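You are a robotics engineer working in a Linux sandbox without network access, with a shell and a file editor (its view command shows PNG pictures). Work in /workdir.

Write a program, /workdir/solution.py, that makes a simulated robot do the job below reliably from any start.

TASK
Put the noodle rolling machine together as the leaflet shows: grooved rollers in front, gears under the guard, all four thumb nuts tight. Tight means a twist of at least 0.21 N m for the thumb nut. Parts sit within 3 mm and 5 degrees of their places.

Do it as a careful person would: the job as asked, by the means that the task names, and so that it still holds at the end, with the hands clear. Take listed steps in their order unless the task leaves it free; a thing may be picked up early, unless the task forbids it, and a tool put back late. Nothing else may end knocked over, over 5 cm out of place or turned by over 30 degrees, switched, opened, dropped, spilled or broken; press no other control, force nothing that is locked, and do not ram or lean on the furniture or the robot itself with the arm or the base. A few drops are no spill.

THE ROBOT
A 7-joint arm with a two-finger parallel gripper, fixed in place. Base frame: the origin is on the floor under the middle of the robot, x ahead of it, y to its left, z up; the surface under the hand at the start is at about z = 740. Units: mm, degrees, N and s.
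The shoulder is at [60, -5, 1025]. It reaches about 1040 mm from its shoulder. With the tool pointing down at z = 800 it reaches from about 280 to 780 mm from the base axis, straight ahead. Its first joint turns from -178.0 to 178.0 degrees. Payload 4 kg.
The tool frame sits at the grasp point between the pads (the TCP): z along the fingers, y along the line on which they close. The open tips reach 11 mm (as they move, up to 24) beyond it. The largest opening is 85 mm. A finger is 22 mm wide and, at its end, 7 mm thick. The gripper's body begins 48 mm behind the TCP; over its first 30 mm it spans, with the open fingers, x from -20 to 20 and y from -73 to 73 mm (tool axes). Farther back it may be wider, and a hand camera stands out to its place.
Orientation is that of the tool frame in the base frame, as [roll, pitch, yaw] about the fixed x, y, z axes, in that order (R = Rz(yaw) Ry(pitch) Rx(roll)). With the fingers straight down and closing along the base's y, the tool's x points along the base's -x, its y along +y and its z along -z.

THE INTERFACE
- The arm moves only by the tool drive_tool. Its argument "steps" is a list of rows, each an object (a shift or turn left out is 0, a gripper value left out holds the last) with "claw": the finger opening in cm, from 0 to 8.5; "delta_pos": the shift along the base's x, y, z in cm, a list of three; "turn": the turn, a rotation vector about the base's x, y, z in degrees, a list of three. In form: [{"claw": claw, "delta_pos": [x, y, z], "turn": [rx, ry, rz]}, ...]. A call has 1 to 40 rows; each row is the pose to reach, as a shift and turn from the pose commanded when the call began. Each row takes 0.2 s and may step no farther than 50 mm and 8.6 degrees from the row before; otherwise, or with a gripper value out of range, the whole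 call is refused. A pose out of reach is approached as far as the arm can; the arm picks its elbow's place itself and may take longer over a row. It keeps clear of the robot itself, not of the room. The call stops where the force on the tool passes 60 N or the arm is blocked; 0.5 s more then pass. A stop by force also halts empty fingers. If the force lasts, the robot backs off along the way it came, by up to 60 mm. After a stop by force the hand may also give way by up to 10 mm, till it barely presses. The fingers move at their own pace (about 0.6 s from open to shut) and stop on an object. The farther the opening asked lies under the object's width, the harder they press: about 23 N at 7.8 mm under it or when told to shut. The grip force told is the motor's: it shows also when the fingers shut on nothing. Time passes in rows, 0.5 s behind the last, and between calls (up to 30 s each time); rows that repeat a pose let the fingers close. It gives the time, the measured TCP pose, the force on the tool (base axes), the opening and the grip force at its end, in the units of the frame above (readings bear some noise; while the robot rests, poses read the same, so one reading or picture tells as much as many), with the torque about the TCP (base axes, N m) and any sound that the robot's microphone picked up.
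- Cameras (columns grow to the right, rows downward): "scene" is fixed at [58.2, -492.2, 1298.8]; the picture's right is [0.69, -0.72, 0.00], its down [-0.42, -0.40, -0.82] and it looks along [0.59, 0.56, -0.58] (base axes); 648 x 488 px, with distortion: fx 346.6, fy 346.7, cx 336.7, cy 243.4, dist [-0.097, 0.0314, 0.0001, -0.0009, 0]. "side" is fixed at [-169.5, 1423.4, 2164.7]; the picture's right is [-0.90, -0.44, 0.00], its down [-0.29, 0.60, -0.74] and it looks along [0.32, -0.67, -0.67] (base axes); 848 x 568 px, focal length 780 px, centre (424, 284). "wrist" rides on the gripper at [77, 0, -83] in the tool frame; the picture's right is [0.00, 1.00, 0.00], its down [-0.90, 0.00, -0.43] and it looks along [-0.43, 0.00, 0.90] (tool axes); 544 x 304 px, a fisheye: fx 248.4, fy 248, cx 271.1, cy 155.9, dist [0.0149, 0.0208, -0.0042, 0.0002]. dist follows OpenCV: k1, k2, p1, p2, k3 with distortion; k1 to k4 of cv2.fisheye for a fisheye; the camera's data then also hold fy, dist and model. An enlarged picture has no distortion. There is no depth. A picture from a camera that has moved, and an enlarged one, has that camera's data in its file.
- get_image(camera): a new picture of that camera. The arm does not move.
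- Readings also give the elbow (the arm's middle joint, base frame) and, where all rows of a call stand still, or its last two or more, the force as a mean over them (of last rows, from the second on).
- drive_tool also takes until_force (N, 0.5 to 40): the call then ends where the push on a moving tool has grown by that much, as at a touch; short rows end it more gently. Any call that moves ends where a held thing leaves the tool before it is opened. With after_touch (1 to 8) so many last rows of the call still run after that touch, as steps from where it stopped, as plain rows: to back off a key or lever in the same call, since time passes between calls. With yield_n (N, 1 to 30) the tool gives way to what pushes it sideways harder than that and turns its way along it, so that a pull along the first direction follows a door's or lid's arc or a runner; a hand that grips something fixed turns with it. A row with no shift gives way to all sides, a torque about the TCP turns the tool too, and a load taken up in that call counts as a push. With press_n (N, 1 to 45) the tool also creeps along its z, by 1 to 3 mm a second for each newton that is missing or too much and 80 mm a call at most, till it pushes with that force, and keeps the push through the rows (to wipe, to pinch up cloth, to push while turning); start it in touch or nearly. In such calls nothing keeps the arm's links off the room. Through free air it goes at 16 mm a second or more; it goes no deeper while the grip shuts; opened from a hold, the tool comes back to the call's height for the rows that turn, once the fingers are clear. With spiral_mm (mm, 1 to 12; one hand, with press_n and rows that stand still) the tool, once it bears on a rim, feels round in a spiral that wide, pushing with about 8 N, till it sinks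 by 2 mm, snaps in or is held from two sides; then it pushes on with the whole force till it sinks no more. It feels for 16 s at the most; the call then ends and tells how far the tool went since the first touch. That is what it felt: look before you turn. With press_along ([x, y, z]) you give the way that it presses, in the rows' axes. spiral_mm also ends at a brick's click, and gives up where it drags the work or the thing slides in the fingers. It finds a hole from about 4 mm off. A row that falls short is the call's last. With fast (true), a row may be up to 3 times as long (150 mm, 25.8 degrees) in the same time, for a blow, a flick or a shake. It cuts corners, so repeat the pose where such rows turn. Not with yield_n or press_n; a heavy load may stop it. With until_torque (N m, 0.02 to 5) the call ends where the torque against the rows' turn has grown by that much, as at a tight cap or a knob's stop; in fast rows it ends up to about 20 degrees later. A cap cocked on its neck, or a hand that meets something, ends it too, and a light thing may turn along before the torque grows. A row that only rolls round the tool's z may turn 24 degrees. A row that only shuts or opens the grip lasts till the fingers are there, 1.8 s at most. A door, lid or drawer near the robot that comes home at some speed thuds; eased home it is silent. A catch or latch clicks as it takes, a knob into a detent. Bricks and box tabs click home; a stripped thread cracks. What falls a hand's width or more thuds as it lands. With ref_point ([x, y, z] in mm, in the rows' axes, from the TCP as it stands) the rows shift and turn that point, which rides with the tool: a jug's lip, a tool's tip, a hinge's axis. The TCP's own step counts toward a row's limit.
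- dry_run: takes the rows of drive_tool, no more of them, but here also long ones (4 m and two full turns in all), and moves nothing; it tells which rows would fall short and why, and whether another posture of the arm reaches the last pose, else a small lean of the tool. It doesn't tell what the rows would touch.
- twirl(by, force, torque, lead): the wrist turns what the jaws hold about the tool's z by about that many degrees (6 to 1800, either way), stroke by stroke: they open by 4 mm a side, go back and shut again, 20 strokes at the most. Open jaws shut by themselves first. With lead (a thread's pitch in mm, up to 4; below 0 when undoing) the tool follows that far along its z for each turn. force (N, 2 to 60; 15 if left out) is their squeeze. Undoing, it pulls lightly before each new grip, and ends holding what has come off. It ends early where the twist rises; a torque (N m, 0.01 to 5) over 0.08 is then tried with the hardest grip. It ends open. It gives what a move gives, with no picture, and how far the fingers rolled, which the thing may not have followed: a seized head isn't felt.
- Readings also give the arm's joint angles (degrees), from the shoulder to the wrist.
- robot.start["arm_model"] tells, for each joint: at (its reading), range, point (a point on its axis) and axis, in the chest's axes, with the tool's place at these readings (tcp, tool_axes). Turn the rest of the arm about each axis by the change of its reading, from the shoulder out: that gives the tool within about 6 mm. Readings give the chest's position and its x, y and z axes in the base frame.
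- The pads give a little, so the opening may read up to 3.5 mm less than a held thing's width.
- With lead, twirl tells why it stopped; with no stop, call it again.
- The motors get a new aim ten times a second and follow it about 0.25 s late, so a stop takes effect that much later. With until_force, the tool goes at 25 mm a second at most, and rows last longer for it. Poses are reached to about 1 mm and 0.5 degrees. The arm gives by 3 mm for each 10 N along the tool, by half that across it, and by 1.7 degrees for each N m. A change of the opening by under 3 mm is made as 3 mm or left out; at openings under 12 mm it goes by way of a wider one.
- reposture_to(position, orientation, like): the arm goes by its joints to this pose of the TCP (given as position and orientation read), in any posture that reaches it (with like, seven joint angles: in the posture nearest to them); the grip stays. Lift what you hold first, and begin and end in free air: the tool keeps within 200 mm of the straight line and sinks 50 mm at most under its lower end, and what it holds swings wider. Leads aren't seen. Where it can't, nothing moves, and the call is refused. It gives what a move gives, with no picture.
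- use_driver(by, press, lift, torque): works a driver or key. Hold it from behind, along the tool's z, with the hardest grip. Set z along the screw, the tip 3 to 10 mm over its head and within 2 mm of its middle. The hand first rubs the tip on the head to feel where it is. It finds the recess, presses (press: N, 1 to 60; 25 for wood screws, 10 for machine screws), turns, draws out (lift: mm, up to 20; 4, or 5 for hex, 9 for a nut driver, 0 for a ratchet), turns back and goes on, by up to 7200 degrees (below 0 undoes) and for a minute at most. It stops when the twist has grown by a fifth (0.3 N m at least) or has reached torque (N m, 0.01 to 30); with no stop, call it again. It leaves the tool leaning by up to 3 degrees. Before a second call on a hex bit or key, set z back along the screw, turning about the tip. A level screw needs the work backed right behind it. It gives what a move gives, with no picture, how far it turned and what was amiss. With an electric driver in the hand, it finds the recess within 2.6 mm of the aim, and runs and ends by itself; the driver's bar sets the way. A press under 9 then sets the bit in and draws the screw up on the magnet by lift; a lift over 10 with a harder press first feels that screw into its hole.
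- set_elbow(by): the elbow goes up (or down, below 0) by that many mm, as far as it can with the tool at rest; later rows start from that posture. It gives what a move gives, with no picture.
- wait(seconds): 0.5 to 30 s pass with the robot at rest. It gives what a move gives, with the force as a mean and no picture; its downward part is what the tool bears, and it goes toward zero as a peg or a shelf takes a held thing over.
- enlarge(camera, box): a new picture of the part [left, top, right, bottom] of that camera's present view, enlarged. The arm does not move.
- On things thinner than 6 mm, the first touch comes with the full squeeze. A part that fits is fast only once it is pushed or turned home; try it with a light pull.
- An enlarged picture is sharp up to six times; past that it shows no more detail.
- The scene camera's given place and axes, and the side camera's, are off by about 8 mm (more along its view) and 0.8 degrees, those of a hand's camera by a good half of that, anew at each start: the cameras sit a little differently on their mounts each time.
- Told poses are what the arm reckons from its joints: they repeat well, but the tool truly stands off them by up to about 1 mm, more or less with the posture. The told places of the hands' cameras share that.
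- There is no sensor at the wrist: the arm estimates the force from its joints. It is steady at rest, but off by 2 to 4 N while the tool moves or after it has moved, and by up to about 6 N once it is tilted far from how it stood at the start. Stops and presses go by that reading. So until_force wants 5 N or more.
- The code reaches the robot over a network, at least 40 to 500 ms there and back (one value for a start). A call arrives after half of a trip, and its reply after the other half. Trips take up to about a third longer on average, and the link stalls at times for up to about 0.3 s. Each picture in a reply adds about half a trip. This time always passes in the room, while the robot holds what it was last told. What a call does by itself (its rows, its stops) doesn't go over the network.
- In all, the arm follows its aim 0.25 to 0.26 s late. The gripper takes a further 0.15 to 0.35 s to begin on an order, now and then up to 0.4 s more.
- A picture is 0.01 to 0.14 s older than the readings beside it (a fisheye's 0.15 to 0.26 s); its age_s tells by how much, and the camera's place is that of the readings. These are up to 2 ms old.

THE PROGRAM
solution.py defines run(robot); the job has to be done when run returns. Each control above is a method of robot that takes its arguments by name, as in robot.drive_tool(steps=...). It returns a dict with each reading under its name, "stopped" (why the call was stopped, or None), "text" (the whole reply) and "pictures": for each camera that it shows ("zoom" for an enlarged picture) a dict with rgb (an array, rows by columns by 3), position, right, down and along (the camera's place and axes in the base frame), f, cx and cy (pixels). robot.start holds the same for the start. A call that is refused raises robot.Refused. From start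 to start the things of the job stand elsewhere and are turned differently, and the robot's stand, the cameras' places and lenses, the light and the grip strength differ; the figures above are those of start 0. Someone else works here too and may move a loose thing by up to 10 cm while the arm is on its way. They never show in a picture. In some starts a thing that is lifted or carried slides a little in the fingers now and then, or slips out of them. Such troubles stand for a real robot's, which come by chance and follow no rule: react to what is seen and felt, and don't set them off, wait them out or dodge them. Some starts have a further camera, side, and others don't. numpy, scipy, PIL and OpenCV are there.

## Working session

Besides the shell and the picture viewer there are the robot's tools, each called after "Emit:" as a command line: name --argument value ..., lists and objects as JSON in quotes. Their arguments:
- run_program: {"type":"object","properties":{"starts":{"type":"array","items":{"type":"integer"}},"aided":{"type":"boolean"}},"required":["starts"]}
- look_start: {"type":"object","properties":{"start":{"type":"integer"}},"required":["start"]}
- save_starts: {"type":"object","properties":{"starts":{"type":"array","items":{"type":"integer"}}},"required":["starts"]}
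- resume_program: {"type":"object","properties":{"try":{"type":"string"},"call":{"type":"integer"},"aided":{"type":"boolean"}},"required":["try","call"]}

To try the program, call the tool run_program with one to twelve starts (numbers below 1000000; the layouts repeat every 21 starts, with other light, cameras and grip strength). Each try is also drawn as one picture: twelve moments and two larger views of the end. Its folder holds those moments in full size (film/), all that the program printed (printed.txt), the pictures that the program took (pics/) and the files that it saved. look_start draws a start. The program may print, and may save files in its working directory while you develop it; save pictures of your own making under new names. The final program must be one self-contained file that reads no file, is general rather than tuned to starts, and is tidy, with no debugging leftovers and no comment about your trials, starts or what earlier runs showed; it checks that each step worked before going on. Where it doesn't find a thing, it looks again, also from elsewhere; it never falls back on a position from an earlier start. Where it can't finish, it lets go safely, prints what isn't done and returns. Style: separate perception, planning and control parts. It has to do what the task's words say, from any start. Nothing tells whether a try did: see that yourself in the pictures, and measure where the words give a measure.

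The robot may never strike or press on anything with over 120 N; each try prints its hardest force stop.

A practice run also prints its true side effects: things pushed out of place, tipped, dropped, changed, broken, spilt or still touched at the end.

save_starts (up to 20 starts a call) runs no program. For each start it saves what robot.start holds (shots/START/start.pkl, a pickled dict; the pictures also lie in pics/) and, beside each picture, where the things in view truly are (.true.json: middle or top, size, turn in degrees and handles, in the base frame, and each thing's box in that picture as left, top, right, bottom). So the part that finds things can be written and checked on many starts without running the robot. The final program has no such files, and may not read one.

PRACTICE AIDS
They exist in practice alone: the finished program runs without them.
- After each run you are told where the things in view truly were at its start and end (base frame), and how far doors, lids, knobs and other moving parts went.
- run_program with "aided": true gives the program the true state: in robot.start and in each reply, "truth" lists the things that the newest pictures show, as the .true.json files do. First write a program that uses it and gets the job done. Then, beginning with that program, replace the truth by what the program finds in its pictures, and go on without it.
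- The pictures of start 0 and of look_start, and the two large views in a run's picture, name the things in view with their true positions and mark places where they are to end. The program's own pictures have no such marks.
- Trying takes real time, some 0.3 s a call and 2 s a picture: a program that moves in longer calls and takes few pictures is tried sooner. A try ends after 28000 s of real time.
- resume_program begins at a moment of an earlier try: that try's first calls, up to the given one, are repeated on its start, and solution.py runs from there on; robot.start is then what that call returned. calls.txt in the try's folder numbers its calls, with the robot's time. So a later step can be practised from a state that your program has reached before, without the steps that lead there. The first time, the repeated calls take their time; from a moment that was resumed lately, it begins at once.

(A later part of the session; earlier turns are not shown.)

```bash
cd /workdir; cat src/b_shapes.py src/d_finding.py
```

```text
# ======================================================================================
# The shapes of the things, and their places in the machine
# ======================================================================================
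# The machine's frame lies on the base plate between the studs: x to the back, y to the left.

BENCH_HEIGHT = 740.0
PLATE = 14.0
STUD_X, STUD_Y, STUD_TOP = 66.0, 79.0, 122.5
POST_X, POST_TOP = 78.0, 27.5
SLOT_X, FRAME_TOP, BAR_TOP = 30.0, 94.0, 106.0
LOWER_AXLE, UPPER_AXLE = 33.0, 65.0
SHAFT_SHOULDER, SHAFT_END = 97.0, 127.0
NUT_TOP, KNURL_RIDGES, THREAD_PITCH = 14.7, 14, 1.25
SIGNS = (-1, 1)


def base_shape():
    solids = [Box((-87.3, 97.4), (-131.6, 107.8), (-PLATE, 0), 1.5),
              Box((POST_X - 6.7, POST_X + 6.7), (-6.7, 6.7), (0, POST_TOP), 1.0, "steel"),
              Box((-60.5, 60.5), (-130, -126.5), (0, 6), drawn=False)]
    for s in SIGNS:
        solids.append(Box((s * 57.2, s * 60.5), (-126.5, -96.7), (0, 6), drawn=False))
        solids += [Rod(2, (s * STUD_X, t * STUD_Y, 0), (0, STUD_TOP), 3.9, 1.0, "steel") for t in SIGNS]
    for screw, ear in ((120, (107.8, 130)), (-144.1, (-154, -131.6))):
        solids += [Box((-71.9, -48.1), ear, (-PLATE, -9.5), 0.5),
                   Rod(2, (-60, screw, 0), (-9.5, -7), 4.3, 0.5, "steel")]
    return Shape(solids, colour="red")


def frame_shape():
    wall = (-9, 9)
    solids = [Box((-15, 15), (-78, 78), (0, 7)), Box(wall, (-78, 78), (7, 27))]
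    solids += [Box(wall, tooth, (27, FRAME_TOP)) for tooth in ((-78, -36.8), (-23.2, 23.2), (36.8, 78))]
    return Shape(solids, [bore(2, (0, s * STUD_X, FRAME_TOP), 1, 4.7) for s in SIGNS], colour="pale")


def bar_shape():
    return Shape([Box((-8.9, 8.9), (-78, 78), (0, 12))],
                 [bore(2, (0, s * STUD_X, 12), 1, 4.9) for s in SIGNS], 2.0, "red")


def block_shape():
    flanges = [Box((s * 9.7, s * 12.4), (-11, 11), (0, 22), 0.9) for s in SIGNS]
    return Shape(flanges + [Box((-9.7, 9.7), (-5.8, 5.8), (0, 21.9), 0.3)], (), 1.2, "brass")


def nut_shape():
    return Shape([Rod(2, (0, 0, 0), (4.8, NUT_TOP), 14.8, 0.9), Rod(2, (0, 0, 0), (0, 4.8), 9, 0.5)],
                 [bore(2, (0, 0, NUT_TOP), 1, 5.0, 0.8), bore(2, (0, 0, 0), -1, 5.0, 0.8)], 1.5, "dark")


def roller_shape(colour, driven=False):
    spans = [((-63, 63), 16, colour), ((-SHAFT_SHOULDER, -63), 6, "steel"), ((63, 95.8), 6, "steel"),
             ((95.8, 105), 16.7, "dark")] + driven * [((-SHAFT_END, -SHAFT_SHOULDER), 4.9, "steel")]
    return Shape([Rod(0, (0, 0, 0), span, radius, 0.5, paint) for span, radius, paint in spans], (), 2.5)


def guard_shape():
    solids = [Box((0.4, 4.3), (-56, 56), (0, 92), 0.8), Box((4.3, 14), (-56, 56), (0, 3.9), 0.8),
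              Box((-14.5, 0.4), (-56, 56), (88, 92), 0.8)]
    return Shape(solids + [Box((-14.5, 0.4), (s * 52, s * 56), (0, 88), 0.8) for s in SIGNS], colour="green")


def feed_table_shape():
    solids = [Box((-60.2, 60.2), (-26.1, 26.1), (45.2, 50), 0.8), Box((-30.2, 30.2), (-15.3, 15.3), (0, 45.2), 0.8, "dark")]
    return Shape(solids + [Box((s * 57.5, s * 60.1), (-26.4, 26.4), (50, 62), 0.5) for s in SIGNS], (), 2.5, "grey")


def wheel_shape():
    solids = [Rod(0, (0, 0, 0), (-8, 8), 41.9, 0.7), Rod(0, (0, 0, 0), (-13, 13), 11.9, 0.7),
              Rod(0, (0, 0, 25.8), (-36.5, -8), 6.8, 2.0, "dark")]
    marks = [bore(0, (s * x, 0, 0), s, radius, step) for s in SIGNS for x, radius, step in ((13, 5.3, 1.5), (8, 34.1, 3.0))]
    return Shape(solids, marks, 2.0, "red")


def rack_shape():
    solids = [Box((s * 74, s * 84), (-124, 124), (0, 18)) for s in SIGNS]
    solids += [Box((-74, 74), (s * 114, s * 122), (0, 8)) for s in SIGNS]
    for s, t, y in itertools.product(SIGNS, SIGNS, (-93, -31, 31, 93)):
        solids.append(Box((s * 74, s * 84), (y + t * 7.5, y + t * 12.5), (18, 30), drawn=False))
    return Shape(solids, step=4.0, colour="pale")


def wheel_stand_shape():
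    walls = [Box((s * 9.5, s * 13.5), (-28, 28), (4, 20)) for s in SIGNS]
    return Shape([Box((-27, 27), (-35, 35), (0, 4))] + walls, step=2.0, colour="pale")


def leaflet_shape():
    """The board, upright in its own frame, and the room that its prop takes behind it."""
    return Shape([Box((0, 3), (-210, 210), (0, 297), colour="pale"),
                  Box((3, 170), (-134, 134), (20, 295), colour="steel", drawn=False)], step=8.0)


def tip_reach(opening):
    """How far the finger tips stand beyond the TCP at an opening."""
    return np.sqrt(57.5 ** 2 - (opening / 2 - 5.7) ** 2) - 33.2


@functools.lru_cache(maxsize=None)
def hand_shape(opening):
    """The gripper's fingers and palm in the tool frame."""
    pad, tip = opening / 2, tip_reach(opening)
    solids = [Box((-20, 20), (-42, 42), (-85, -56), drawn=False),
              Rod(2, (0, 0, 0), (-140, -78), 38.5, drawn=False)]
    knuckle = np.array([58 + 0.05 * opening, -63 - 0.28 * opening])
    for s in SIGNS:
        steps = [(11, 0, 7.3, 37.5, 0), (8, 7, 14, 38, 5), (8, 7, 18, 40, 18), (10, 5, 24, 45, 30),
                 (15, 1, 31, 57, 39)]
        solids += [Box((-wide, wide), (s * (pad + inner), s * (pad + outer)), (tip - far, tip - near), drawn=False)
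                   for wide, inner, outer, far, near in steps]
        for part in (0.35, 0.7, 1.0):
            y, z = (1 - part) * np.array([pad + 25, tip - 51]) + part * knuckle
            inner = (1 - part) * pad + part * 8
            solids.append(Box((-20, 20), (s * inner, s * (y + 6)), (z - 12, z + 5), drawn=False))
    return Shape(solids, step=4.0)


def wrist_shape():
    """What rides behind the gripper: the wrist, the camera and the other attachments."""
    boxes = [((62, 104), (-16, 16), (-118, -76)), ((30, 80), (-10, 10), (-135, -100)),
             ((30, 82), (-47, 47), (-190, -140)), ((-60, -35), (-16, 16), (-138, -90))]
    return Shape([Rod(2, (0, 0, 0), (-355, -140), 48, drawn=False)] + [Box(*box, drawn=False) for box in boxes], step=7.0)


@functools.lru_cache(maxsize=None)
def block_of_room(x, y, z):
    return Shape([Box(x, y, z, drawn=False)], step=200.0)


BASE, WRIST, CAMERA_PLACE = base_shape(), wrist_shape(), (77, 0, -83)
BENCH = block_of_room((-1500, 1500), (-1500, 1500), (-100, 0))
ROBOT_STAND = (block_of_room((-200, 130), (-75, 75), (0, 1110)), np.eye(4))
WALL = block_of_room((0, 500), (-1500, 1500), (-100, 1500))


def resting(shape, tilt=np.eye(4), lift=0.0):
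    """The pose of a tilted shape that rests on the bench, its middle over the origin."""
    middle = apply(tilt, shape.middle)
    return shift(-middle[0], -middle[1], lift - apply(tilt, shape.wire)[:, 2].min()) @ tilt


@dataclass(eq=False)
class Kind:
    """A sort of thing: how it looks, how it may lie, and how well that fixes its pose.

    The rests are lists of resting poses, from the usual ones to those that are hardest to set right.
    """
    name: str
    count: int
    shape: Shape
    colour: str
    period: float
    rests: list
    play: tuple = (3, 3, 0.1, 0.05, 0.05, 4)
    telltale: Shape = None

    def leaning(self):
        """The rests, and poses tilted from them as when the thing leans on something, without those that look alike."""
        tilts = [np.eye(4)] + [turn(axis, angle) for axis in (X, -X, Y, -Y) for angle in (22, 43)]
        poses = []
        for rest, tilt in itertools.product((rest for rests in self.rests for rest in rests[::1 + len(rests) // 4]), tilts):
            pose = resting(self.shape, tilt @ rest)
            turned = [apply(inverse(old) @ turn(Z, yaw) @ pose, self.shape.sketch) for old in poses for yaw in (0, 90, 180, 270)]
            if all(self.shape.distance(points).max() > 2 for points in turned):
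                poses.append(pose)
        return poses

    def rank(self, pose):
        """Which of the lists of rests a pose is nearest to."""
        return int(np.argmin([min(angle_between(pose[2, :3], rest[2, :3]) for rest in rests) for rests in self.rests]))


def kind_of(name, count, shape, colour, period, *falls, **more):
    rests = [[resting(shape, tilt) for tilt in tilts] for tilts in ([np.eye(4)], *falls)]
    return Kind(name, count, shape, colour, period, rests, **more)


def roller_kind(name, count, colour, driven=False):
    shape = roller_shape(colour, driven)
    spigot = Shape([Rod(0, (0, 0, 0), (-SHAFT_END, -SHAFT_SHOULDER - 5), 4.9, 0.5)], step=1.0) if driven else None
    return Kind(name, count, shape, colour, 360, [[resting(shape, lift=7.3)], [resting(shape)]],
                (3, 3, 0.15, 0.01, 0.1, 2), spigot)


def wheel_kind():
    shape = wheel_shape()
    rests = [[resting(shape, turn(X, roll)) for roll in range(0, 360, 30)],
             [resting(shape, turn(Y, 79) @ turn(X, roll)) for roll in range(0, 360, 45)], [resting(shape, turn(Y, -66))]]
    return Kind("hand wheel", 1, shape, "red", 360, rests, (3, 3, 1.2, 12, 2, 6))


FRAME = kind_of("side frame", 2, frame_shape(), "pale", 180, [turn(Y, 93.7), turn(Y, -93.7)])
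BAR = kind_of("clamp bar", 2, bar_shape(), "red", 180, [turn(Y, 90)])
BLOCK = kind_of("bearing block", 4, block_shape(), "brass", 180, [turn(X, 90)], [turn(Y, 90)], play=(2, 2, 0.1, 0.05, 0.05, 6))
NUT = kind_of("thumb nut", 4, nut_shape(), "dark", 360, [turn(X, 90)], [turn(X, 180)], play=(2, 2, 0.1, 0.05, 0.05, 6))
GUARD = kind_of("gear guard", 1, guard_shape(), "green", 360, [turn(Y, 96.3), turn(X, 90), turn(X, -90)], [turn(Y, -90)])
FEED_TABLE = kind_of("feed table", 1, feed_table_shape(), "grey", 180, [turn(X, 76.5), turn(X, -76.5)], [turn(X, 180)])
GROOVED, SMOOTH = roller_kind("grooved roller", 2, "brass"), roller_kind("smooth roller", 1, "grey")
DRIVE, WHEEL = roller_kind("drive roller", 1, "grey", True), wheel_kind()
RACK = kind_of("roller rack", 1, rack_shape(), "pale", 180)
STAND = kind_of("wheel stand", 1, wheel_stand_shape(), "pale", 180)
LEAFLET, ROLLERS = leaflet_shape(), (GROOVED, SMOOTH, DRIVE)
PARTS = [GUARD, WHEEL, BAR, FRAME, GROOVED, DRIVE, SMOOTH, FEED_TABLE, BLOCK, NUT]


@dataclass(eq=False)
class Thing:
    """A thing that was seen, and how well it matched. A perched one doesn't lie flat on the bench."""
    kind: Kind
    pose: np.ndarray
    fitted: bool = False
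    perched: bool = False
    merit: float = 1.0

    @property
    def play(self):
        """How far its pose may be off, in a level frame."""
        return np.maximum(self.kind.play, (0, 0, 5, 7, 7, 0) if self.perched else 0)

    @property
    def body(self):
        return self.kind.shape, self.pose

    @property
    def middle(self):
        return apply(self.pose, self.kind.shape.middle)


def camera_pose(picture):
    pose = frame(picture["position"], picture["right"], picture["down"], picture["along"])
    pose[:3, :3] = Rotation.from_matrix(pose[:3, :3]).as_matrix()
    return pose


def fixed_view(picture):
    """The view of one of the cameras in the room."""
    matrix = np.array([[picture["f"], 0, picture["cx"]], [0, picture["f"], picture["cy"]], [0, 0, 1]])
    rgb = cv2.undistort(picture["rgb"], matrix, np.array(picture.get("dist", np.zeros(5)), float))
    return View(rgb, picture["f"], (picture["cx"], picture["cy"]), camera_pose(picture))


def grid(pose, x, y, step):
    """Points of a level grid in a frame, at the height of that frame."""
    flat = np.mgrid[x[0]:x[1]:step, y[0]:y[1]:step].reshape(2, -1).T
    return apply(pose, np.column_stack([flat, np.zeros(len(flat))]))


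def find_base(view):
    """The machine's frame as a far view shows it, or None."""
    spots = grid(shift(z=BENCH_HEIGHT), (-300, 1000), (-900, 900), 7)
    pixels = view.project(spots + PLATE * Z)
    red = cv2.erode(view.paint("red"), np.ones((9, 9)))
    spots = spots[(nearest_pixel(red, pixels) > 0.5) & view.shows(spots)]
    if not len(spots):
        return None
    rests, small = [turn(Z, yaw) @ shift(z=PLATE) for yaw in range(-90, 90, 5)], coarse(BASE, view, spots.mean(0))
    found = sweep(BASE, "red", rests, small, spots, small.vacant(()))
    if found:
        pose = fit(BASE, found[0][1], [view], found[0][1], (6, 6, 6, 0.7, 0.7, 3))
        if agreement(BASE, pose, [view]) > 0.55:
            return pose
    return None


def bench_gain(views, machine):
    """The gain for each colour that gives the bench round the base its standard colour."""
    spots = grid(machine @ shift(z=-PLATE), (-200, 150), (-260, 260), 6)
    colours = [nearest_pixel(view.rgb, view.project(spots[view.shows(spots, [(BASE, machine)])])) for view in views]
    return BENCH_COLOUR / np.median(np.vstack(colours), axis=0)


def calibrate(views, machine, spread):
    """The machine's frame and the correction of the hand camera's pose that make views of the base agree."""
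    sightings = []
    for view in views:
        seen = fit(BASE, machine, [view], machine, (spread, spread, spread, 0.6, 0.6, 1.0))
        seen = fine_fit([(BASE, seen)], [view], seen, (3, 3, 3, 0.6, 0.6, 0.6)) @ seen
        if agreement(BASE, seen, [view]) > 0.5:
            tracing = Tracing(BASE, seen, view, (), 2.5)
            slopes, weights = tracing.slopes(seen), weigh(tracing, 2.5)[1]
            doubt = np.linalg.inv((slopes.T * weights) @ slopes) + np.diag([0.15, 0.15, 0.15, 0.05, 0.05, 0.05]) ** 2
            sightings.append((view.pose, seen, np.linalg.cholesky(np.linalg.inv(doubt)).T))

    def mismatch(change):
        pose, correction = machine @ twist(change[:6]), twist(change[6:])
        errors = [root @ untwist(inverse(seen) @ camera @ inverse(correction) @ inverse(camera) @ pose)
                  for camera, seen, root in sightings]
        return np.concatenate(errors + [change[6:] / [8, 8, 8, 1, 1, 1], pose[:2, 2] / 0.002,
                                        [(pose[2, 3] - BENCH_HEIGHT - PLATE) / 1.0]])

    if len(sightings) < 4:
        return None
    solution = least_squares(mismatch, np.zeros(12), loss="soft_l1", f_scale=1.5)
    print('calib', len(sightings), len(views), np.round(solution.x, 2), 'rms', np.sqrt(np.mean(solution.fun ** 2)).round(2))  # DEV
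    return machine @ twist(solution.x[:6]), twist(solution.x[6:])


def bench_limits(views, machine):
    """The ranges of x and y, in the machine's frame, that the bench top spans."""
    xs, ys = np.arange(-400, 600, 5), np.arange(-900, 900, 5)
    spots = grid(machine @ shift(z=-PLATE), (-400, 600), (-900, 900), 5)
    wood = sum(nearest_pixel(view.paint("wood"), view.project(spots)) * view.contains(view.project(spots)) for view in views)
    wood = cv2.morphologyEx((wood.reshape(len(xs), -1) > 0.7).astype(np.uint8), cv2.MORPH_OPEN, np.ones((3, 3)))
    _, labels, stats, _ = cv2.connectedComponentsWithStats(wood)
    top = labels == 1 + stats[1:, cv2.CC_STAT_AREA].argmax()
    return xs[top.sum(1) > 25][[0, -1]], ys[top.sum(0) > 20][[0, -1]]


def find_leaflet(views, machine):
    """The pose of the leaflet's board, which leans behind the base."""
    lean = turn(Y, 29)
    rim = np.vstack([np.linspace((0, -1, 0), (0, 1, 0), 24)] + [np.linspace((0, s, 0), (0, s, 1), 12) for s in SIGNS])
    inner, outer = (apply(lean, rim * [0, 210 - inset, 100] + [0, 0, inset]) for inset in (5, -5))
    spots = grid(machine @ shift(z=-PLATE), (120, 280), (-120, 120), 3)
    best = (-np.inf, None)
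    for yaw in range(-8, 9):
        rest, merit = frame((0, 0, 0), *(machine @ turn(Z, yaw))[:3, :3].T), 0
        for view, (points, colour) in itertools.product(views, ((inner, "pale"), (outer, "wood"))):
            pixels = view.project(spots[:, None] + apply(rest, points))
            merit = merit + ((nearest_pixel(view.paint(colour), pixels) - 0.5) * view.contains(pixels)).sum(1)
        best = max(best, (merit.max(), moved(rest, spots[merit.argmax()])), key=lambda item: item[0])
    return fit(LEAFLET, best[1] @ lean, views, best[1], (4, 4, 0.7, 0.1, 1, 1))


def level_frame(pose):
    """The upright frame at a pose's origin that is turned as the pose is."""
    return shift(*place_of(pose)) @ turn(Z, bearing(pose[:3, 0]))


def sightings(kind, pose, views, others):
    """The three views at most that show most of a thing."""
    shares = [view.shows(skin_in_sight(kind.shape, pose, view.eye, 40)[0], others).mean() for view in views]
    return [views[k] for k in np.argsort(shares)[::-1][:3] if shares[k] > max(0.3, 0.6 * max(shares))]


def likeness(kind, pose, views, others):
    """The agreement of a thing with the views, with extra weight on what tells it from its like."""
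    merit = agreement(kind.shape, pose, views, others)
    if kind.telltale is not None:
        support = np.concatenate([edge_support(kind.telltale, pose, view, others) for view in views])
        merit *= 0.6 + 0.4 * (rise(support.mean(), 0.1, 0.65) if len(support) > 10 else 0.7)
    return merit


def refit(thing, views, others):
    """Refines the pose of a resting thing, and gives its likeness."""
    thing.pose = fit(thing.kind.shape, thing.pose, views, level_frame(thing.pose), thing.play, others)
    return likeness(thing.kind, thing.pose, views, others)


def fit_in_hand(kind, pose, view, tool):
    """The refined pose of a held part, and its agreement; a part that has slid is searched for below, and then aside."""
    shape, down = kind.shape, unit(-Z @ tool[:3, :3] * [1, 0, 1])
    best = fit(shape, pose, [view], tool, (1.5, 0.5, 1.0, 0.5, 0.5 if kind is NUT else 1.5, 0.5))
    merit = agreement(shape, best, [view]) + 0.08
    below = [(sunk * down, tilt) for tilt in both_ways(10) for sunk in (0, 8, 16, 24)]
    aside = [(sunk * down + far * np.cross(Y, down), tilt) for tilt in both_ways(12, 28)
             for far in both_ways(*np.arange(12, shape.radius + 6, 12)) for sunk in (0, 10, 20)]
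    for slides in (below, aside):
        for slide, tilt in slides if merit < (0.85 if slides is below else 0.73) else []:
            if merit < 0.9:
                guess = tool @ shift(*slide) @ turn(Y, tilt) @ inverse(tool) @ pose
                wide = fit(shape, guess, [view], tool, (4, 0.5, 4, 0.7, 5, 0.7))
                best, merit = max((best, merit), (wide, agreement(shape, wide, [view])), key=lambda item: item[1])
    return best, merit


def guesses(kind, rests, views, area, others, beneath):
    """Rough poses of a kind, with their merits, in an area (a level frame and its ranges of x and y)."""
    shape, found = kind.shape, []
    for view in views:
        view = coarse(shape, view, place_of(area[0]))
        grain, vacant = view.grain(place_of(area[0])), view.vacant(others) * view.vacant(beneath, kind.colour)
        spots = grid(*area, 2 * grain)
        mask = cv2.morphologyEx((view.paint(kind.colour) > 0.5) * vacant, cv2.MORPH_OPEN, np.ones((3, 3)))
        reach = 2 * int((75 if kind is RACK else 0.15 * shape.radius + 4) / grain) + 1
        pixels = view.project(spots + Z * apply(rests[0], shape.middle)[2] * 1.5)
        spots = spots[(nearest_pixel(cv2.dilate(mask, np.ones((reach, reach))), pixels) > 0) & view.contains(pixels)]
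        yaws = spaced(0, kind.period, np.degrees((7 if beneath else 4.5) * grain / shape.radius))
        turned = [turn(Z, yaw) @ rest for rest in rests for yaw in (yaws[:1] if kind is NUT and abs(rest[2, 2]) > 0.99 else yaws)]
        if len(spots):
            found += sweep(shape, kind.colour, turned, view, spots, vacant)
    return found


def search(kind, rests, views, areas, count, others, beneath=()):
    """Things of a kind that the views show in some areas, the likeliest first.

    They lie beside the other things, or perched on those that are beneath.
    """
    shape, tried, found = kind.shape, [], []
    rough = [guess for area in areas for guess in guesses(kind, rests, views, area, others, beneath)]
    others = [*others, *beneath]

    def refine(pose):
        thing, seen_in = Thing(kind, pose, perched=bool(beneath), merit=0.0), sightings(kind, pose, views, others)
        if seen_in:
            thing.merit = refit(thing, seen_in, others)
            explained = np.mean([shape.outline(apply(inverse(thing.pose), view.eye))[2].sum() for view in seen_in])
            found.append((thing.merit * explained ** 0.3, thing))
        return thing.merit

    for merit, pose in sorted(rough, key=lambda item: -item[0]):
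        if merit < 0.75 or len(tried) >= 2 * count + (25 if beneath else 5):
            break
        if all(abs(old[2, 3] - pose[2, 3]) > 4 or
               shape.distance(apply(inverse(old) @ pose, shape.sketch)).max() > 0.1 * shape.radius + 2 for old in tried):
            tried.append(pose)
            if refine(pose) < 0.65 and len(tried) <= count + 1:  # it may have caught the edge of a neighbour
                for side in range(0, 360, 90):
                    refine(moved(pose, 6 * heading(bearing(pose[:3, 0]) + side)))
    return [thing for _, thing in sorted(found, key=lambda item: -item[0])]


class Scene:
    """What is known of the bench: the machine, the fixtures and the parts."""

    def __init__(self, machine):
        self.machine, self.parts, self.holders = machine, [], []
        self.last_seen, self.unreviewed, self.misses = {}, [], []
        self.limits = np.array([[-300, 340], [-650, 650]])
        self.leaflet, self.unseen = None, [((140, 400), (-350, 300), (0, 290)), ((-300, 400), (-700, 700), (0, 100))]

    @property
    def bench(self):
        return level_frame(self.machine) @ shift(z=-PLATE)

    def bodies(self, *without):
        """Everything that stands on the bench, as (shape, pose) pairs."""
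        things = [thing.body for thing in self.parts + self.holders if thing not in without]
        return [(BASE, self.machine)] + [(LEAFLET, self.leaflet)] * (self.leaflet is not None) + things

    def obstacles(self, *without):
        """Everything that the hand must keep clear of, but for the bench top."""
        room = [(WALL, self.bench @ shift(self.limits[0, 1])), ROBOT_STAND]
        return self.bodies(*without) + room + [(block_of_room(*box), self.machine) for box in self.unseen]

    def surroundings(self, *without):
        return self.obstacles(*without) + [(BENCH, self.bench)]

    def inland(self, points):
        """How far points are from the bench's edge."""
        local = apply(inverse(self.bench), points)[..., :2]
        return np.minimum(local - self.limits[:, 0], self.limits[:, 1] - local).min(-1)

    def drop_risk(self, points):
        """How bad it is to lose a part at these points: high up, over the machine, or near the bench's edge."""
        local = apply(inverse(self.bench), points)
        beside = np.max(np.abs(local[:, :2]) - [75, 95], axis=1)
        return 20 * rise(self.inland(points), 90, 0) + 3 * rise(beside, 30, 0) + local[:, 2] / 60

    def assembly(self, *without):
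        return [(BASE, self.machine)] + [part.body for part in self.parts if part.fitted and part not in without]

    def loose(self, kind=None):
        return [part for part in self.parts if not part.fitted and kind in (None, part.kind)]

    def missing(self, kind):
        return kind.count - sum(thing.kind is kind for thing in self.parts + self.holders)

    def chart(self, views):
        """Finds the bench's edges and the leaflet in views from above."""
        self.limits, self.leaflet = np.array(bench_limits(views, self.machine)), find_leaflet(views, self.machine)
        self.unseen = []

    def area_round(self, point, reach):
        """The part of the bench round a point: a level frame and its ranges of x and y."""
        middle = np.clip(apply(inverse(self.bench), point)[:2], self.limits[:, 0] + 60, self.limits[:, 1] - 60)
        return self.bench @ shift(*middle), *np.clip(self.limits - middle[:, None], -reach, reach)

    def forget(self, part, last_seen):
        self.parts.remove(part)
        self.last_seen[part.kind] = last_seen
        self.unreviewed.append(last_seen)

    def plausible(self, thing):
        """Whether a thing can be where it seems to be: on the bench, in free room, and not twice looked for in vain."""
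        behind, aside, _ = apply(inverse(level_frame(self.leaflet)), thing.middle)
        return (self.inland(thing.middle) > 5 and (behind < 15 or abs(aside) > 205)
                and sum(np.linalg.norm((thing.pose - miss)[:3, 2:] * [40, 1]) < 20 for miss in self.misses) < 2
                and all(np.linalg.norm(thing.middle - other.middle) > 15 for other in self.parts if other.kind is thing.kind)
                and (thing.kind in (RACK, STAND) or clearance(*thing.body, self.bodies(), 0.0) > -4))

    def admit(self, found, least):
        """Takes over the things found that match well enough, as long as some are missing; gives the new parts."""
        known = len(self.parts)
        for thing in found:
            if thing.merit > least and self.missing(thing.kind) and self.plausible(thing):
                (self.parts if thing.kind in PARTS else self.holders).append(thing)
                note('  found', thing.kind.name, thing.middle, thing.kind.rank(thing.pose), thing.perched, 'm%d' % (100 * thing.merit)) if self.last_seen else None  # DEV
        return self.parts[known:]

    def prune(self, views):
        """Forgets the loose parts that the views don't show in their places."""
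        for part in self.loose():
            others, points = self.bodies(part), apply(part.pose, part.kind.shape.sketch)
            seen_in = [view for view in views if view.shows(points, others).mean() > 0.7][:3]
            if seen_in and likeness(part.kind, part.pose, seen_in, others) < 0.4 and refit(part, seen_in, others) < 0.45:
                note('  gone', part.kind.name, part.middle)  # DEV
                self.forget(part, part.middle)

    def find_flat(self, views, area, fallen, least):
        """Searches an area of the bench for what is missing, and gives the parts found with at least some merit."""
        found = []
        for kind in PARTS[:7] + [RACK, STAND] * (not self.parts) + PARTS[7:]:
            if self.missing(kind):
                rests = sum(kind.rests, []) if fallen or kind is WHEEL else kind.rests[0]
                found += self.admit(search(kind, rests, views, [area], self.missing(kind), self.bodies()), least)
        return found

    def search_perched(self, kind, views, areas):
        beside = [(LEAFLET, self.leaflet)] + [part.body for part in self.loose()]
        return search(kind, kind.leaning, views, areas, self.missing(kind), beside,
                      self.assembly() + [holder.body for holder in self.holders])

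    def find_perched(self, views, area):
        """Searches just over an area, and on the machine, for missing parts that lean or lie on something."""
        levels = ([(area[0] @ shift(z=height), *area[1:]) for height in (3, 15)]
                  + [(self.machine @ shift(z=height), (-90, 100), (-125, 115)) for height in (45, 70, 90, 110)])
        return [part for kind in PARTS if self.missing(kind) for part in self.admit(self.search_perched(kind, views, levels), 0.62)]

    def reconsider(self, part, views):
        """Puts in a part's stead what close views show of its kind there, flat or perched; that may be nothing."""
        self.parts.remove(part)
        kind, lowest = part.kind, apply(part.pose, part.kind.shape.sketch)[:, 2].min()
        flat, *raised = ((shift(*part.middle[:2], height), (-25, 25), (-25, 25))
                         for height in (self.bench[2, 3], lowest - 8, lowest, lowest + 8))
        found = search(kind, sum(kind.rests, []), views, [flat], 1, self.bodies()) + self.search_perched(kind, views, raised)
        part.merit = refit(part, views, self.bodies())
        if not self.admit(sorted(found + [part], key=lambda thing: 0.05 * thing.perched - thing.merit), 0.65):
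            self.misses += [part.pose] * 2

    def local_correction(self, view, near, hidden_by):
        """The small motion that takes the assembly to where a close view shows it."""
        pivot = shift(*near) @ turn(Z, bearing(self.machine[:3, 0]))
        coarse_view = view.shrunk(int(np.clip(0.25 / view.grain(near) + 0.5, 1, 3)))
        return fine_fit(self.assembly(), [coarse_view], pivot, (0.6, 0.6, 0.3, 0.03, 0.03, 0.12), hidden_by,
                        reaches=(8, 6, 4, 3, 2.5))


def knurl_angle(view, pose):
    """How far a thumb nut is turned, within the angle between two ridges of its knurl."""
    angles = np.radians(bearing(view.eye - place_of(pose)) + np.arange(-51.5, 51.5, 0.5))
    radii = np.linspace(13, 15, 12)[:, None]
    rim = np.stack(np.broadcast_arrays(radii * np.cos(angles), radii * np.sin(angles), NUT_TOP - 0.5), -1)
    shade = cv2.remap(view.tone.mean(2), view.project(rim + place_of(pose)).astype(np.float32), None, cv2.INTER_LINEAR).min(0)
    shade = shade - np.polyval(np.polyfit(angles, shade, 2), angles)
    return np.degrees(np.angle(shade @ np.exp(1j * KNURL_RIDGES * angles))) / KNURL_RIDGES
```

```bash
cd /workdir; ls runs/040_start38 runs/040_start38/pics | head -120; sed -n 95,180p runs/040_start38/calls.txt | cut -c1-220
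```

```text
runs/040_start38:
calls.txt
film
film.png
pics
printed.txt
solution.py

runs/040_start38/pics:
000_scene.json
000_scene.png
000_side.json
000_side.png
000_wrist.json
000_wrist.png
006_zoom.json
006_zoom.png
010_zoom.json
010_zoom.png
012_zoom.json
012_zoom.png
015_zoom.json
015_zoom.png
018_zoom.json
018_zoom.png
022_zoom.json
022_zoom.png
026_zoom.json
026_zoom.png
029_zoom.json
029_zoom.png
033_zoom.json
033_zoom.png
035_zoom.json
035_zoom.png
038_zoom.json
038_zoom.png
040_zoom.json
040_zoom.png
043_zoom.json
043_zoom.png
045_zoom.json
045_zoom.png
048_zoom.json
048_zoom.png
050_zoom.json
050_zoom.png
054_zoom.json
054_zoom.png
064_zoom.json
064_zoom.png
070_zoom.json
070_zoom.png
075_zoom.json
075_zoom.png
083_zoom.json
083_zoom.png
084_zoom.json
084_zoom.png
099_zoom.json
099_zoom.png
104_zoom.json
104_zoom.png
112_zoom.json
112_zoom.png
115_zoom.json
115_zoom.png
118_zoom.json
118_zoom.png
121_zoom.json
121_zoom.png
123_zoom.json
123_zoom.png
127_zoom.json
127_zoom.png
129_zoom.json
129_zoom.png
132_zoom.json
132_zoom.png
136_zoom.json
136_zoom.png
139_zoom.json
139_zoom.png
142_zoom.json
142_zoom.png
145_zoom.json
145_zoom.png
148_zoom.json
148_zoom.png
151_zoom.json
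151_zoom.png
155_zoom.json
155_zoom.png
157_zoom.json
157_zoom.png
161_zoom.json
161_zoom.png
163_zoom.json
163_zoom.png
166_zoom.json
166_zoom.png
170_zoom.json
170_zoom.png
172_zoom.json
172_zoom.png
176_zoom.json
176_zoom.png
178_zoom.json
178_zoom.png
180_zoom.json
180_zoom.png
182_zoom.json
182_zoom.png
184_zoom.json
184_zoom.png
186_zoom.json
186_zoom.png
188_zoom.json
188_zoom.png
191_zoom.json
95 206.0 s enlarge
96 210.8 s drive_tool
97 211.7 s set_elbow
98 211.8 s enlarge
99 216.5 s drive_tool
100 216.6 s enlarge
101 231.3 s drive_tool
102 232.5 s set_elbow
103 232.6 s enlarge
104 236.6 s drive_tool
105 236.7 s enlarge
106 240.6 s drive_tool
107 241.9 s set_elbow
108 242.0 s enlarge
109 248.5 s drive_tool
110 249.7 s set_elbow
111 249.8 s enlarge
112 264.2 s drive_tool
113 264.3 s enlarge
114 269.0 s drive_tool
115 271.0 s set_elbow
116 271.1 s enlarge
117 282.8 s drive_tool
118 282.9 s enlarge
119 286.8 s drive_tool
120 287.7 s set_elbow
121 287.8 s enlarge
122 291.7 s drive_tool
123 293.6 s set_elbow
124 293.7 s enlarge
125 299.2 s drive_tool
126 300.5 s set_elbow
127 300.6 s enlarge
128 314.5 s drive_tool
129 314.6 s enlarge
130 317.9 s drive_tool
131 319.1 s set_elbow
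132 319.1 s enlarge
133 324.7 s drive_tool
134 324.8 s enlarge
135 329.5 s drive_tool
136 330.8 s set_elbow
137 330.9 s enlarge
138 340.3 s drive_tool
139 341.2 s set_elbow
140 341.4 s enlarge
141 346.1 s drive_tool
142 346.1 s enlarge
143 359.2 s drive_tool
144 360.1 s set_elbow
145 360.2 s enlarge
146 363.1 s drive_tool
147 363.2 s enlarge
148 366.1 s drive_tool
149 366.2 s enlarge
150 368.9 s drive_tool
151 369.0 s enlarge
152 372.1 s drive_tool
153 372.2 s enlarge
154 375.1 s drive_tool
155 375.2 s enlarge
156 377.9 s drive_tool
157 378.0 s enlarge
158 380.8 s drive_tool
159 380.9 s enlarge
160 389.9 s drive_tool
161 390.0 s enlarge
162 392.8 s drive_tool
163 392.9 s enlarge
164 395.8 s drive_tool
165 395.9 s enlarge
166 398.8 s drive_tool
167 398.9 s enlarge
168 402.0 s drive_tool
169 402.1 s enlarge
170 405.0 s drive_tool
171 405.1 s enlarge
172 407.8 s drive_tool
173 407.9 s enlarge
174 411.0 s drive_tool
175 411.1 s enlarge
176 418.1 s drive_tool
177 422.1 s drive_tool
```

```bash
cd /workdir; sed -n 78,96p runs/040_start38/calls.txt; cat dev/t_sv.py dev/x_run.py dev/x_dev.py dev/b.sh dev/mont.py; cat runs/040_start38/pics/099_zoom.json; ls runs/040_start38/pics | grep png | tr '\n' ' '
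```

```text
78 177.4 s drive_tool
79 177.6 s enlarge
80 179.3 s drive_tool
81 183.0 s drive_tool
82 183.9 s set_elbow
83 184.0 s enlarge
84 185.7 s drive_tool
85 188.3 s drive_tool
86 189.9 s drive_tool
87 191.3 s drive_tool
88 195.0 s drive_tool
89 196.2 s drive_tool
90 196.3 s enlarge
91 199.5 s drive_tool
92 201.0 s set_elbow
93 201.1 s enlarge
94 205.9 s drive_tool
95 206.0 s enlarge
96 210.8 s drive_tool
from t_all import *
for R in sys.argv[1:]:
    fs=sorted(glob.glob(R+'/d/*_survey.pkl'))
    if not fs: continue
    call=fs[0].split('_')[-2]; fs=[f for f in fs if f.split('_')[-2]==call]
    st=f'{R}/s/{call}.pkl'
    if not os.path.exists(st): continue
    old,_,d=from_state(st); views=[load_dump(f)[0] for f in fs]
    sc=Scene(old.machine); sc.limits,sc.leaflet,sc.unseen=old.limits,old.leaflet,[]
    t=time.time(); sc.find_flat(views,(sc.bench,*sc.limits),False,0.45)
    far=[(p.kind.name,round(min([np.linalg.norm(p.middle-q.middle) for q in old.parts+old.holders if q.kind is p.kind]+[999]),1)) for p in sc.parts+sc.holders]
    print(R[8:],'%.0fs'%(time.time()-t),' '.join('%s%.0f'%(k.name.split()[0][:2]+k.name.split()[1][0],100*min([p.merit for p in sc.parts+sc.holders if p.kind is k]+[9]*1)) for k in PARTS+[RACK,STAND]),[k.name for k in PARTS if sc.missing(k)],[f for f in far if f[1]>2],flush=True)
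def run(robot):
    robot=Counted(robot); job=None
    try:
        if RESUME: job=load_state(robot,RESUME); JOB.append(job)
        else:
            job=Job(robot); JOB.append(job); job.measure_base(); job.survey()
        for seat in job.seats:
            if seat.part is None:
                save_state(job); job.fill(seat)
        save_state(job); note('ALL DONE')
    except Exception as e:
        note(traceback.format_exc()[-900:]); print('END',seat.name if job and job.scene and job.scene.parts else '',repr(e)[:150])
    job.finish()
    final_truth(robot,job)
import pickle, os, traceback
np.set_printoptions(precision=2, suppress=True, linewidth=250)
COUNT=[0]; CALLS=[0]; LOG=[]
def note(*a):
    LOG.append(' '.join(str(x) for x in a)); open('log.txt','a').write('[%d] %s\n'%(CALLS[0],LOG[-1].replace('stopped in row','row').replace('the force on the tool changed by as much as was asked; the commanded pose now lies on the row\'s line, as far along as the tool got','force')))
KINDS={k.name:k for k in PARTS+[RACK,STAND]}
SHAPES={id(k.shape):k.name for k in KINDS.values()}; SHAPES[id(BASE)]='base'; SHAPES[id(LEAFLET)]='leaflet'
def dump(tag,views,bodies,others=()):
    os.makedirs('d',exist_ok=True)
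    for v in views:
        COUNT[0]+=1; name='d/%03d_%d_%s'%(COUNT[0],CALLS[0],tag)
        pk=lambda L:[(SHAPES.get(id(s)),p) for s,p in L if id(s) in SHAPES]
        pickle.dump(dict(png=cv2.imencode('.png',v.rgb)[1],f=v.focal,c=v.centre,pose=v.pose,gain=v.gain,tool=v.screens[0][1],opening=2*abs(v.screens[0][0].solids[2].middle[1])-7.3,bodies=pk(bodies),others=pk(others)),open(name+'.pkl','wb'))
JOB=[]; TR={}
def track(t):
    job=JOB[0]; M=job.scene.machine
    for k in (t['things'] if isinstance(t,dict) else t):
        if k['name'] not in KINDS: continue
        c=apply(inverse(M),k['centre']); d,s=min(((c-apply(s.pose,s.kind.shape.middle),s) for s in job.seats if s.kind.name==k['name']),key=lambda x:np.linalg.norm(x[0]))
        if np.linalg.norm(d)<9 and ('roller' in s.name or s.kind in (GUARD,WHEEL,FEED_TABLE)) and TR.get(s.name)!=k['centre']:
            TR[s.name]=k['centre']; open('track.txt','a').write('%d %s %s %s\n'%(CALLS[0],s.name,d.round(1),k.get('yaw')))
class Counted:
    def __init__(s,r): s.r=r; s.start=r.start; s.Refused=r.Refused
    def __getattr__(s,n):
        f=getattr(s.r,n)
        def g(**k):
            CALLS[0]+=1; out=f(**k)
            snd=[l for l in out.get('text','').splitlines() if 'sound' in l.lower() or 'heard' in l.lower()]
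            if snd: note('   SOUND',snd)
            if 'joint angles' in out and n!='enlarge': open('q.txt','a').write('%d %s t=%.1f %s %s q=%s el=%s F=%s w=%s %s\n'%(CALLS[0],n,out['time_s'],out['position'],out['orientation'],out['joint angles'],out['elbow'],out['force'],out['gripper_width'],out['stopped'] or ''))
            if out.get('truth') and JOB and JOB[0].scene and JOB[0].scene.leaflet is not None: track(out['truth'])
            return out
        return g
def save_state(job):
    sc=job.scene; idx={id(p):i for i,p in enumerate(sc.parts)}
    os.makedirs('s',exist_ok=True)
    pickle.dump(dict(machine=sc.machine,limits=sc.limits,leaflet=sc.leaflet,parts=[(p.kind.name,p.pose,p.fitted) for p in sc.parts],perched=[p.perched for p in sc.parts],holders=[(p.kind.name,p.pose,False) for p in sc.holders],
        seats=[idx.get(id(s.part)) for s in job.seats],mount=job.camera.mount,gain=job.camera.gain,lens={**job.camera.lens,'rgb':np.zeros(job.camera.lens['rgb'].shape[:2]+(0,))},last_seen={k.name:v for k,v in sc.last_seen.items()},reply={k:v for k,v in job.arm.reply.items() if k!='pictures'},calls=CALLS[0]),open('s/%d.pkl'%CALLS[0],'wb'))
def load_state(robot,path):
    d=pickle.load(open(path,'rb')); job=Job.__new__(Job); job.arm=Arm(robot); job.arm.reply=robot.start if 'joint angles' in robot.start else d['reply']
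    cam=job.camera=HandCamera.__new__(HandCamera); cam.arm,cam.lens,cam.mount,cam.gain=job.arm,d['lens'],d['mount'],d['gain']
    sc=job.scene=Scene(d['machine']); sc.limits,sc.leaflet,sc.unseen=d['limits'],d['leaflet'],[]
    sc.parts=[Thing(KINDS[n],p,f) for n,p,f in d['parts']]; sc.holders=[Thing(KINDS[n],p) for n,p,f in d['holders']]
    for p,k in zip(sc.parts,d.get('perched',[])): p.perched=k
    sc.last_seen={KINDS[k]:v for k,v in d.get('last_seen',{}).items()}
    job.seats=seats_of_leaflet(); job.held=job.hold=None
    for s,i in zip(job.seats,d['seats']): s.part=None if i is None else sc.parts[i]
    CALLS[0]=d['calls']
    return job
def final_truth(robot,job):
    T={}
    for cam in ('scene','wrist','side'):
        try: r=robot.get_image(camera=cam)
        except Exception: continue
        t=r.get('truth') or []
        for k in (t['things'] if isinstance(t,dict) else t): T[(k['name'],tuple(k['centre']))]=k
    if not T or not job.scene: return
    M=job.scene.machine; rows=[]
    for k in T.values():
        if k['name'] not in KINDS: continue
        c=apply(inverse(M),k['centre']); d,s=min(((c-apply(s.pose,s.kind.shape.middle),s) for s in job.seats if s.kind.name==k['name']),key=lambda x:np.linalg.norm(x[0])); rows.append((s.name,d,k['centre']))
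    m=np.median([d for _,d,_ in rows],axis=0)
    note('TRUTH n=%d bias'%len(rows),m.round(1),[(n,(d-m).round(1).tolist() if np.linalg.norm(d)<20 else c) for n,d,c in rows if np.linalg.norm(d-m)>1.7])
#!/bin/bash
# b.sh [runfile] [state]
cd /workdir; echo "RESUME=$([ -n "$2" ] && echo "'/workdir/runs/$2'" || echo None)" > dev/x_cfg.py; python dev/build.py dev/x_dev.py dev/x_cfg.py dev/${1:-x_run.py}
import sys
from PIL import Image
def mont(fs,out,cols=2,scale=1.0,rot=False):
    ims=[Image.open(f).convert('RGB') if isinstance(f,str) else Image.fromarray(f) for f in fs]
    if rot: ims=[i.rotate(180) for i in ims]
    if scale!=1: ims=[i.resize((int(i.width*scale),int(i.height*scale)),Image.LANCZOS) for i in ims]
    w=max(i.width for i in ims); h=max(i.height for i in ims)
    rows=(len(ims)+cols-1)//cols
    W=Image.new('RGB',(w*cols,h*rows))
    for j,i in enumerate(ims): W.paste(i,((j%cols)*w,(j//cols)*h))
    W.save(out)
if __name__=='__main__':
    mont(sys.argv[4:],sys.argv[1],int(sys.argv[2]),float(sys.argv[3]))
{"position": [352.4, 606.1, 980.2], "right": [0.7041, -0.7101, 0.002], "down": [-0.6396, -0.633, 0.4361], "along": [-0.3084, -0.3085, -0.8999], "f": 422.0, "cx": 284.7, "cy": 298.0, "age_s": 0.21}000_scene.png 000_side.png 000_wrist.png 006_zoom.png 010_zoom.png 012_zoom.png 015_zoom.png 018_zoom.png 022_zoom.png 026_zoom.png 029_zoom.png 033_zoom.png 035_zoom.png 038_zoom.png 040_zoom.png 043_zoom.png 045_zoom.png 048_zoom.png 050_zoom.png 054_zoom.png 064_zoom.png 070_zoom.png 075_zoom.png 083_zoom.png 084_zoom.png 099_zoom.png 104_zoom.png 112_zoom.png 115_zoom.png 118_zoom.png 121_zoom.png 123_zoom.png 127_zoom.png 129_zoom.png 132_zoom.png 136_zoom.png 139_zoom.png 142_zoom.png 145_zoom.png 148_zoom.png 151_zoom.png 155_zoom.png 157_zoom.png 161_zoom.png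 163_zoom.png 166_zoom.png 170_zoom.png 172_zoom.png 176_zoom.png 178_zoom.png 180_zoom.png 182_zoom.png 184_zoom.png 186_zoom.png 188_zoom.png 191_zoom.png 193_zoom.png 195_zoom.png 197_zoom.png 199_zoom.png 202_zoom.png 204_zoom.png 206_zoom.png 208_zoom.png 
```

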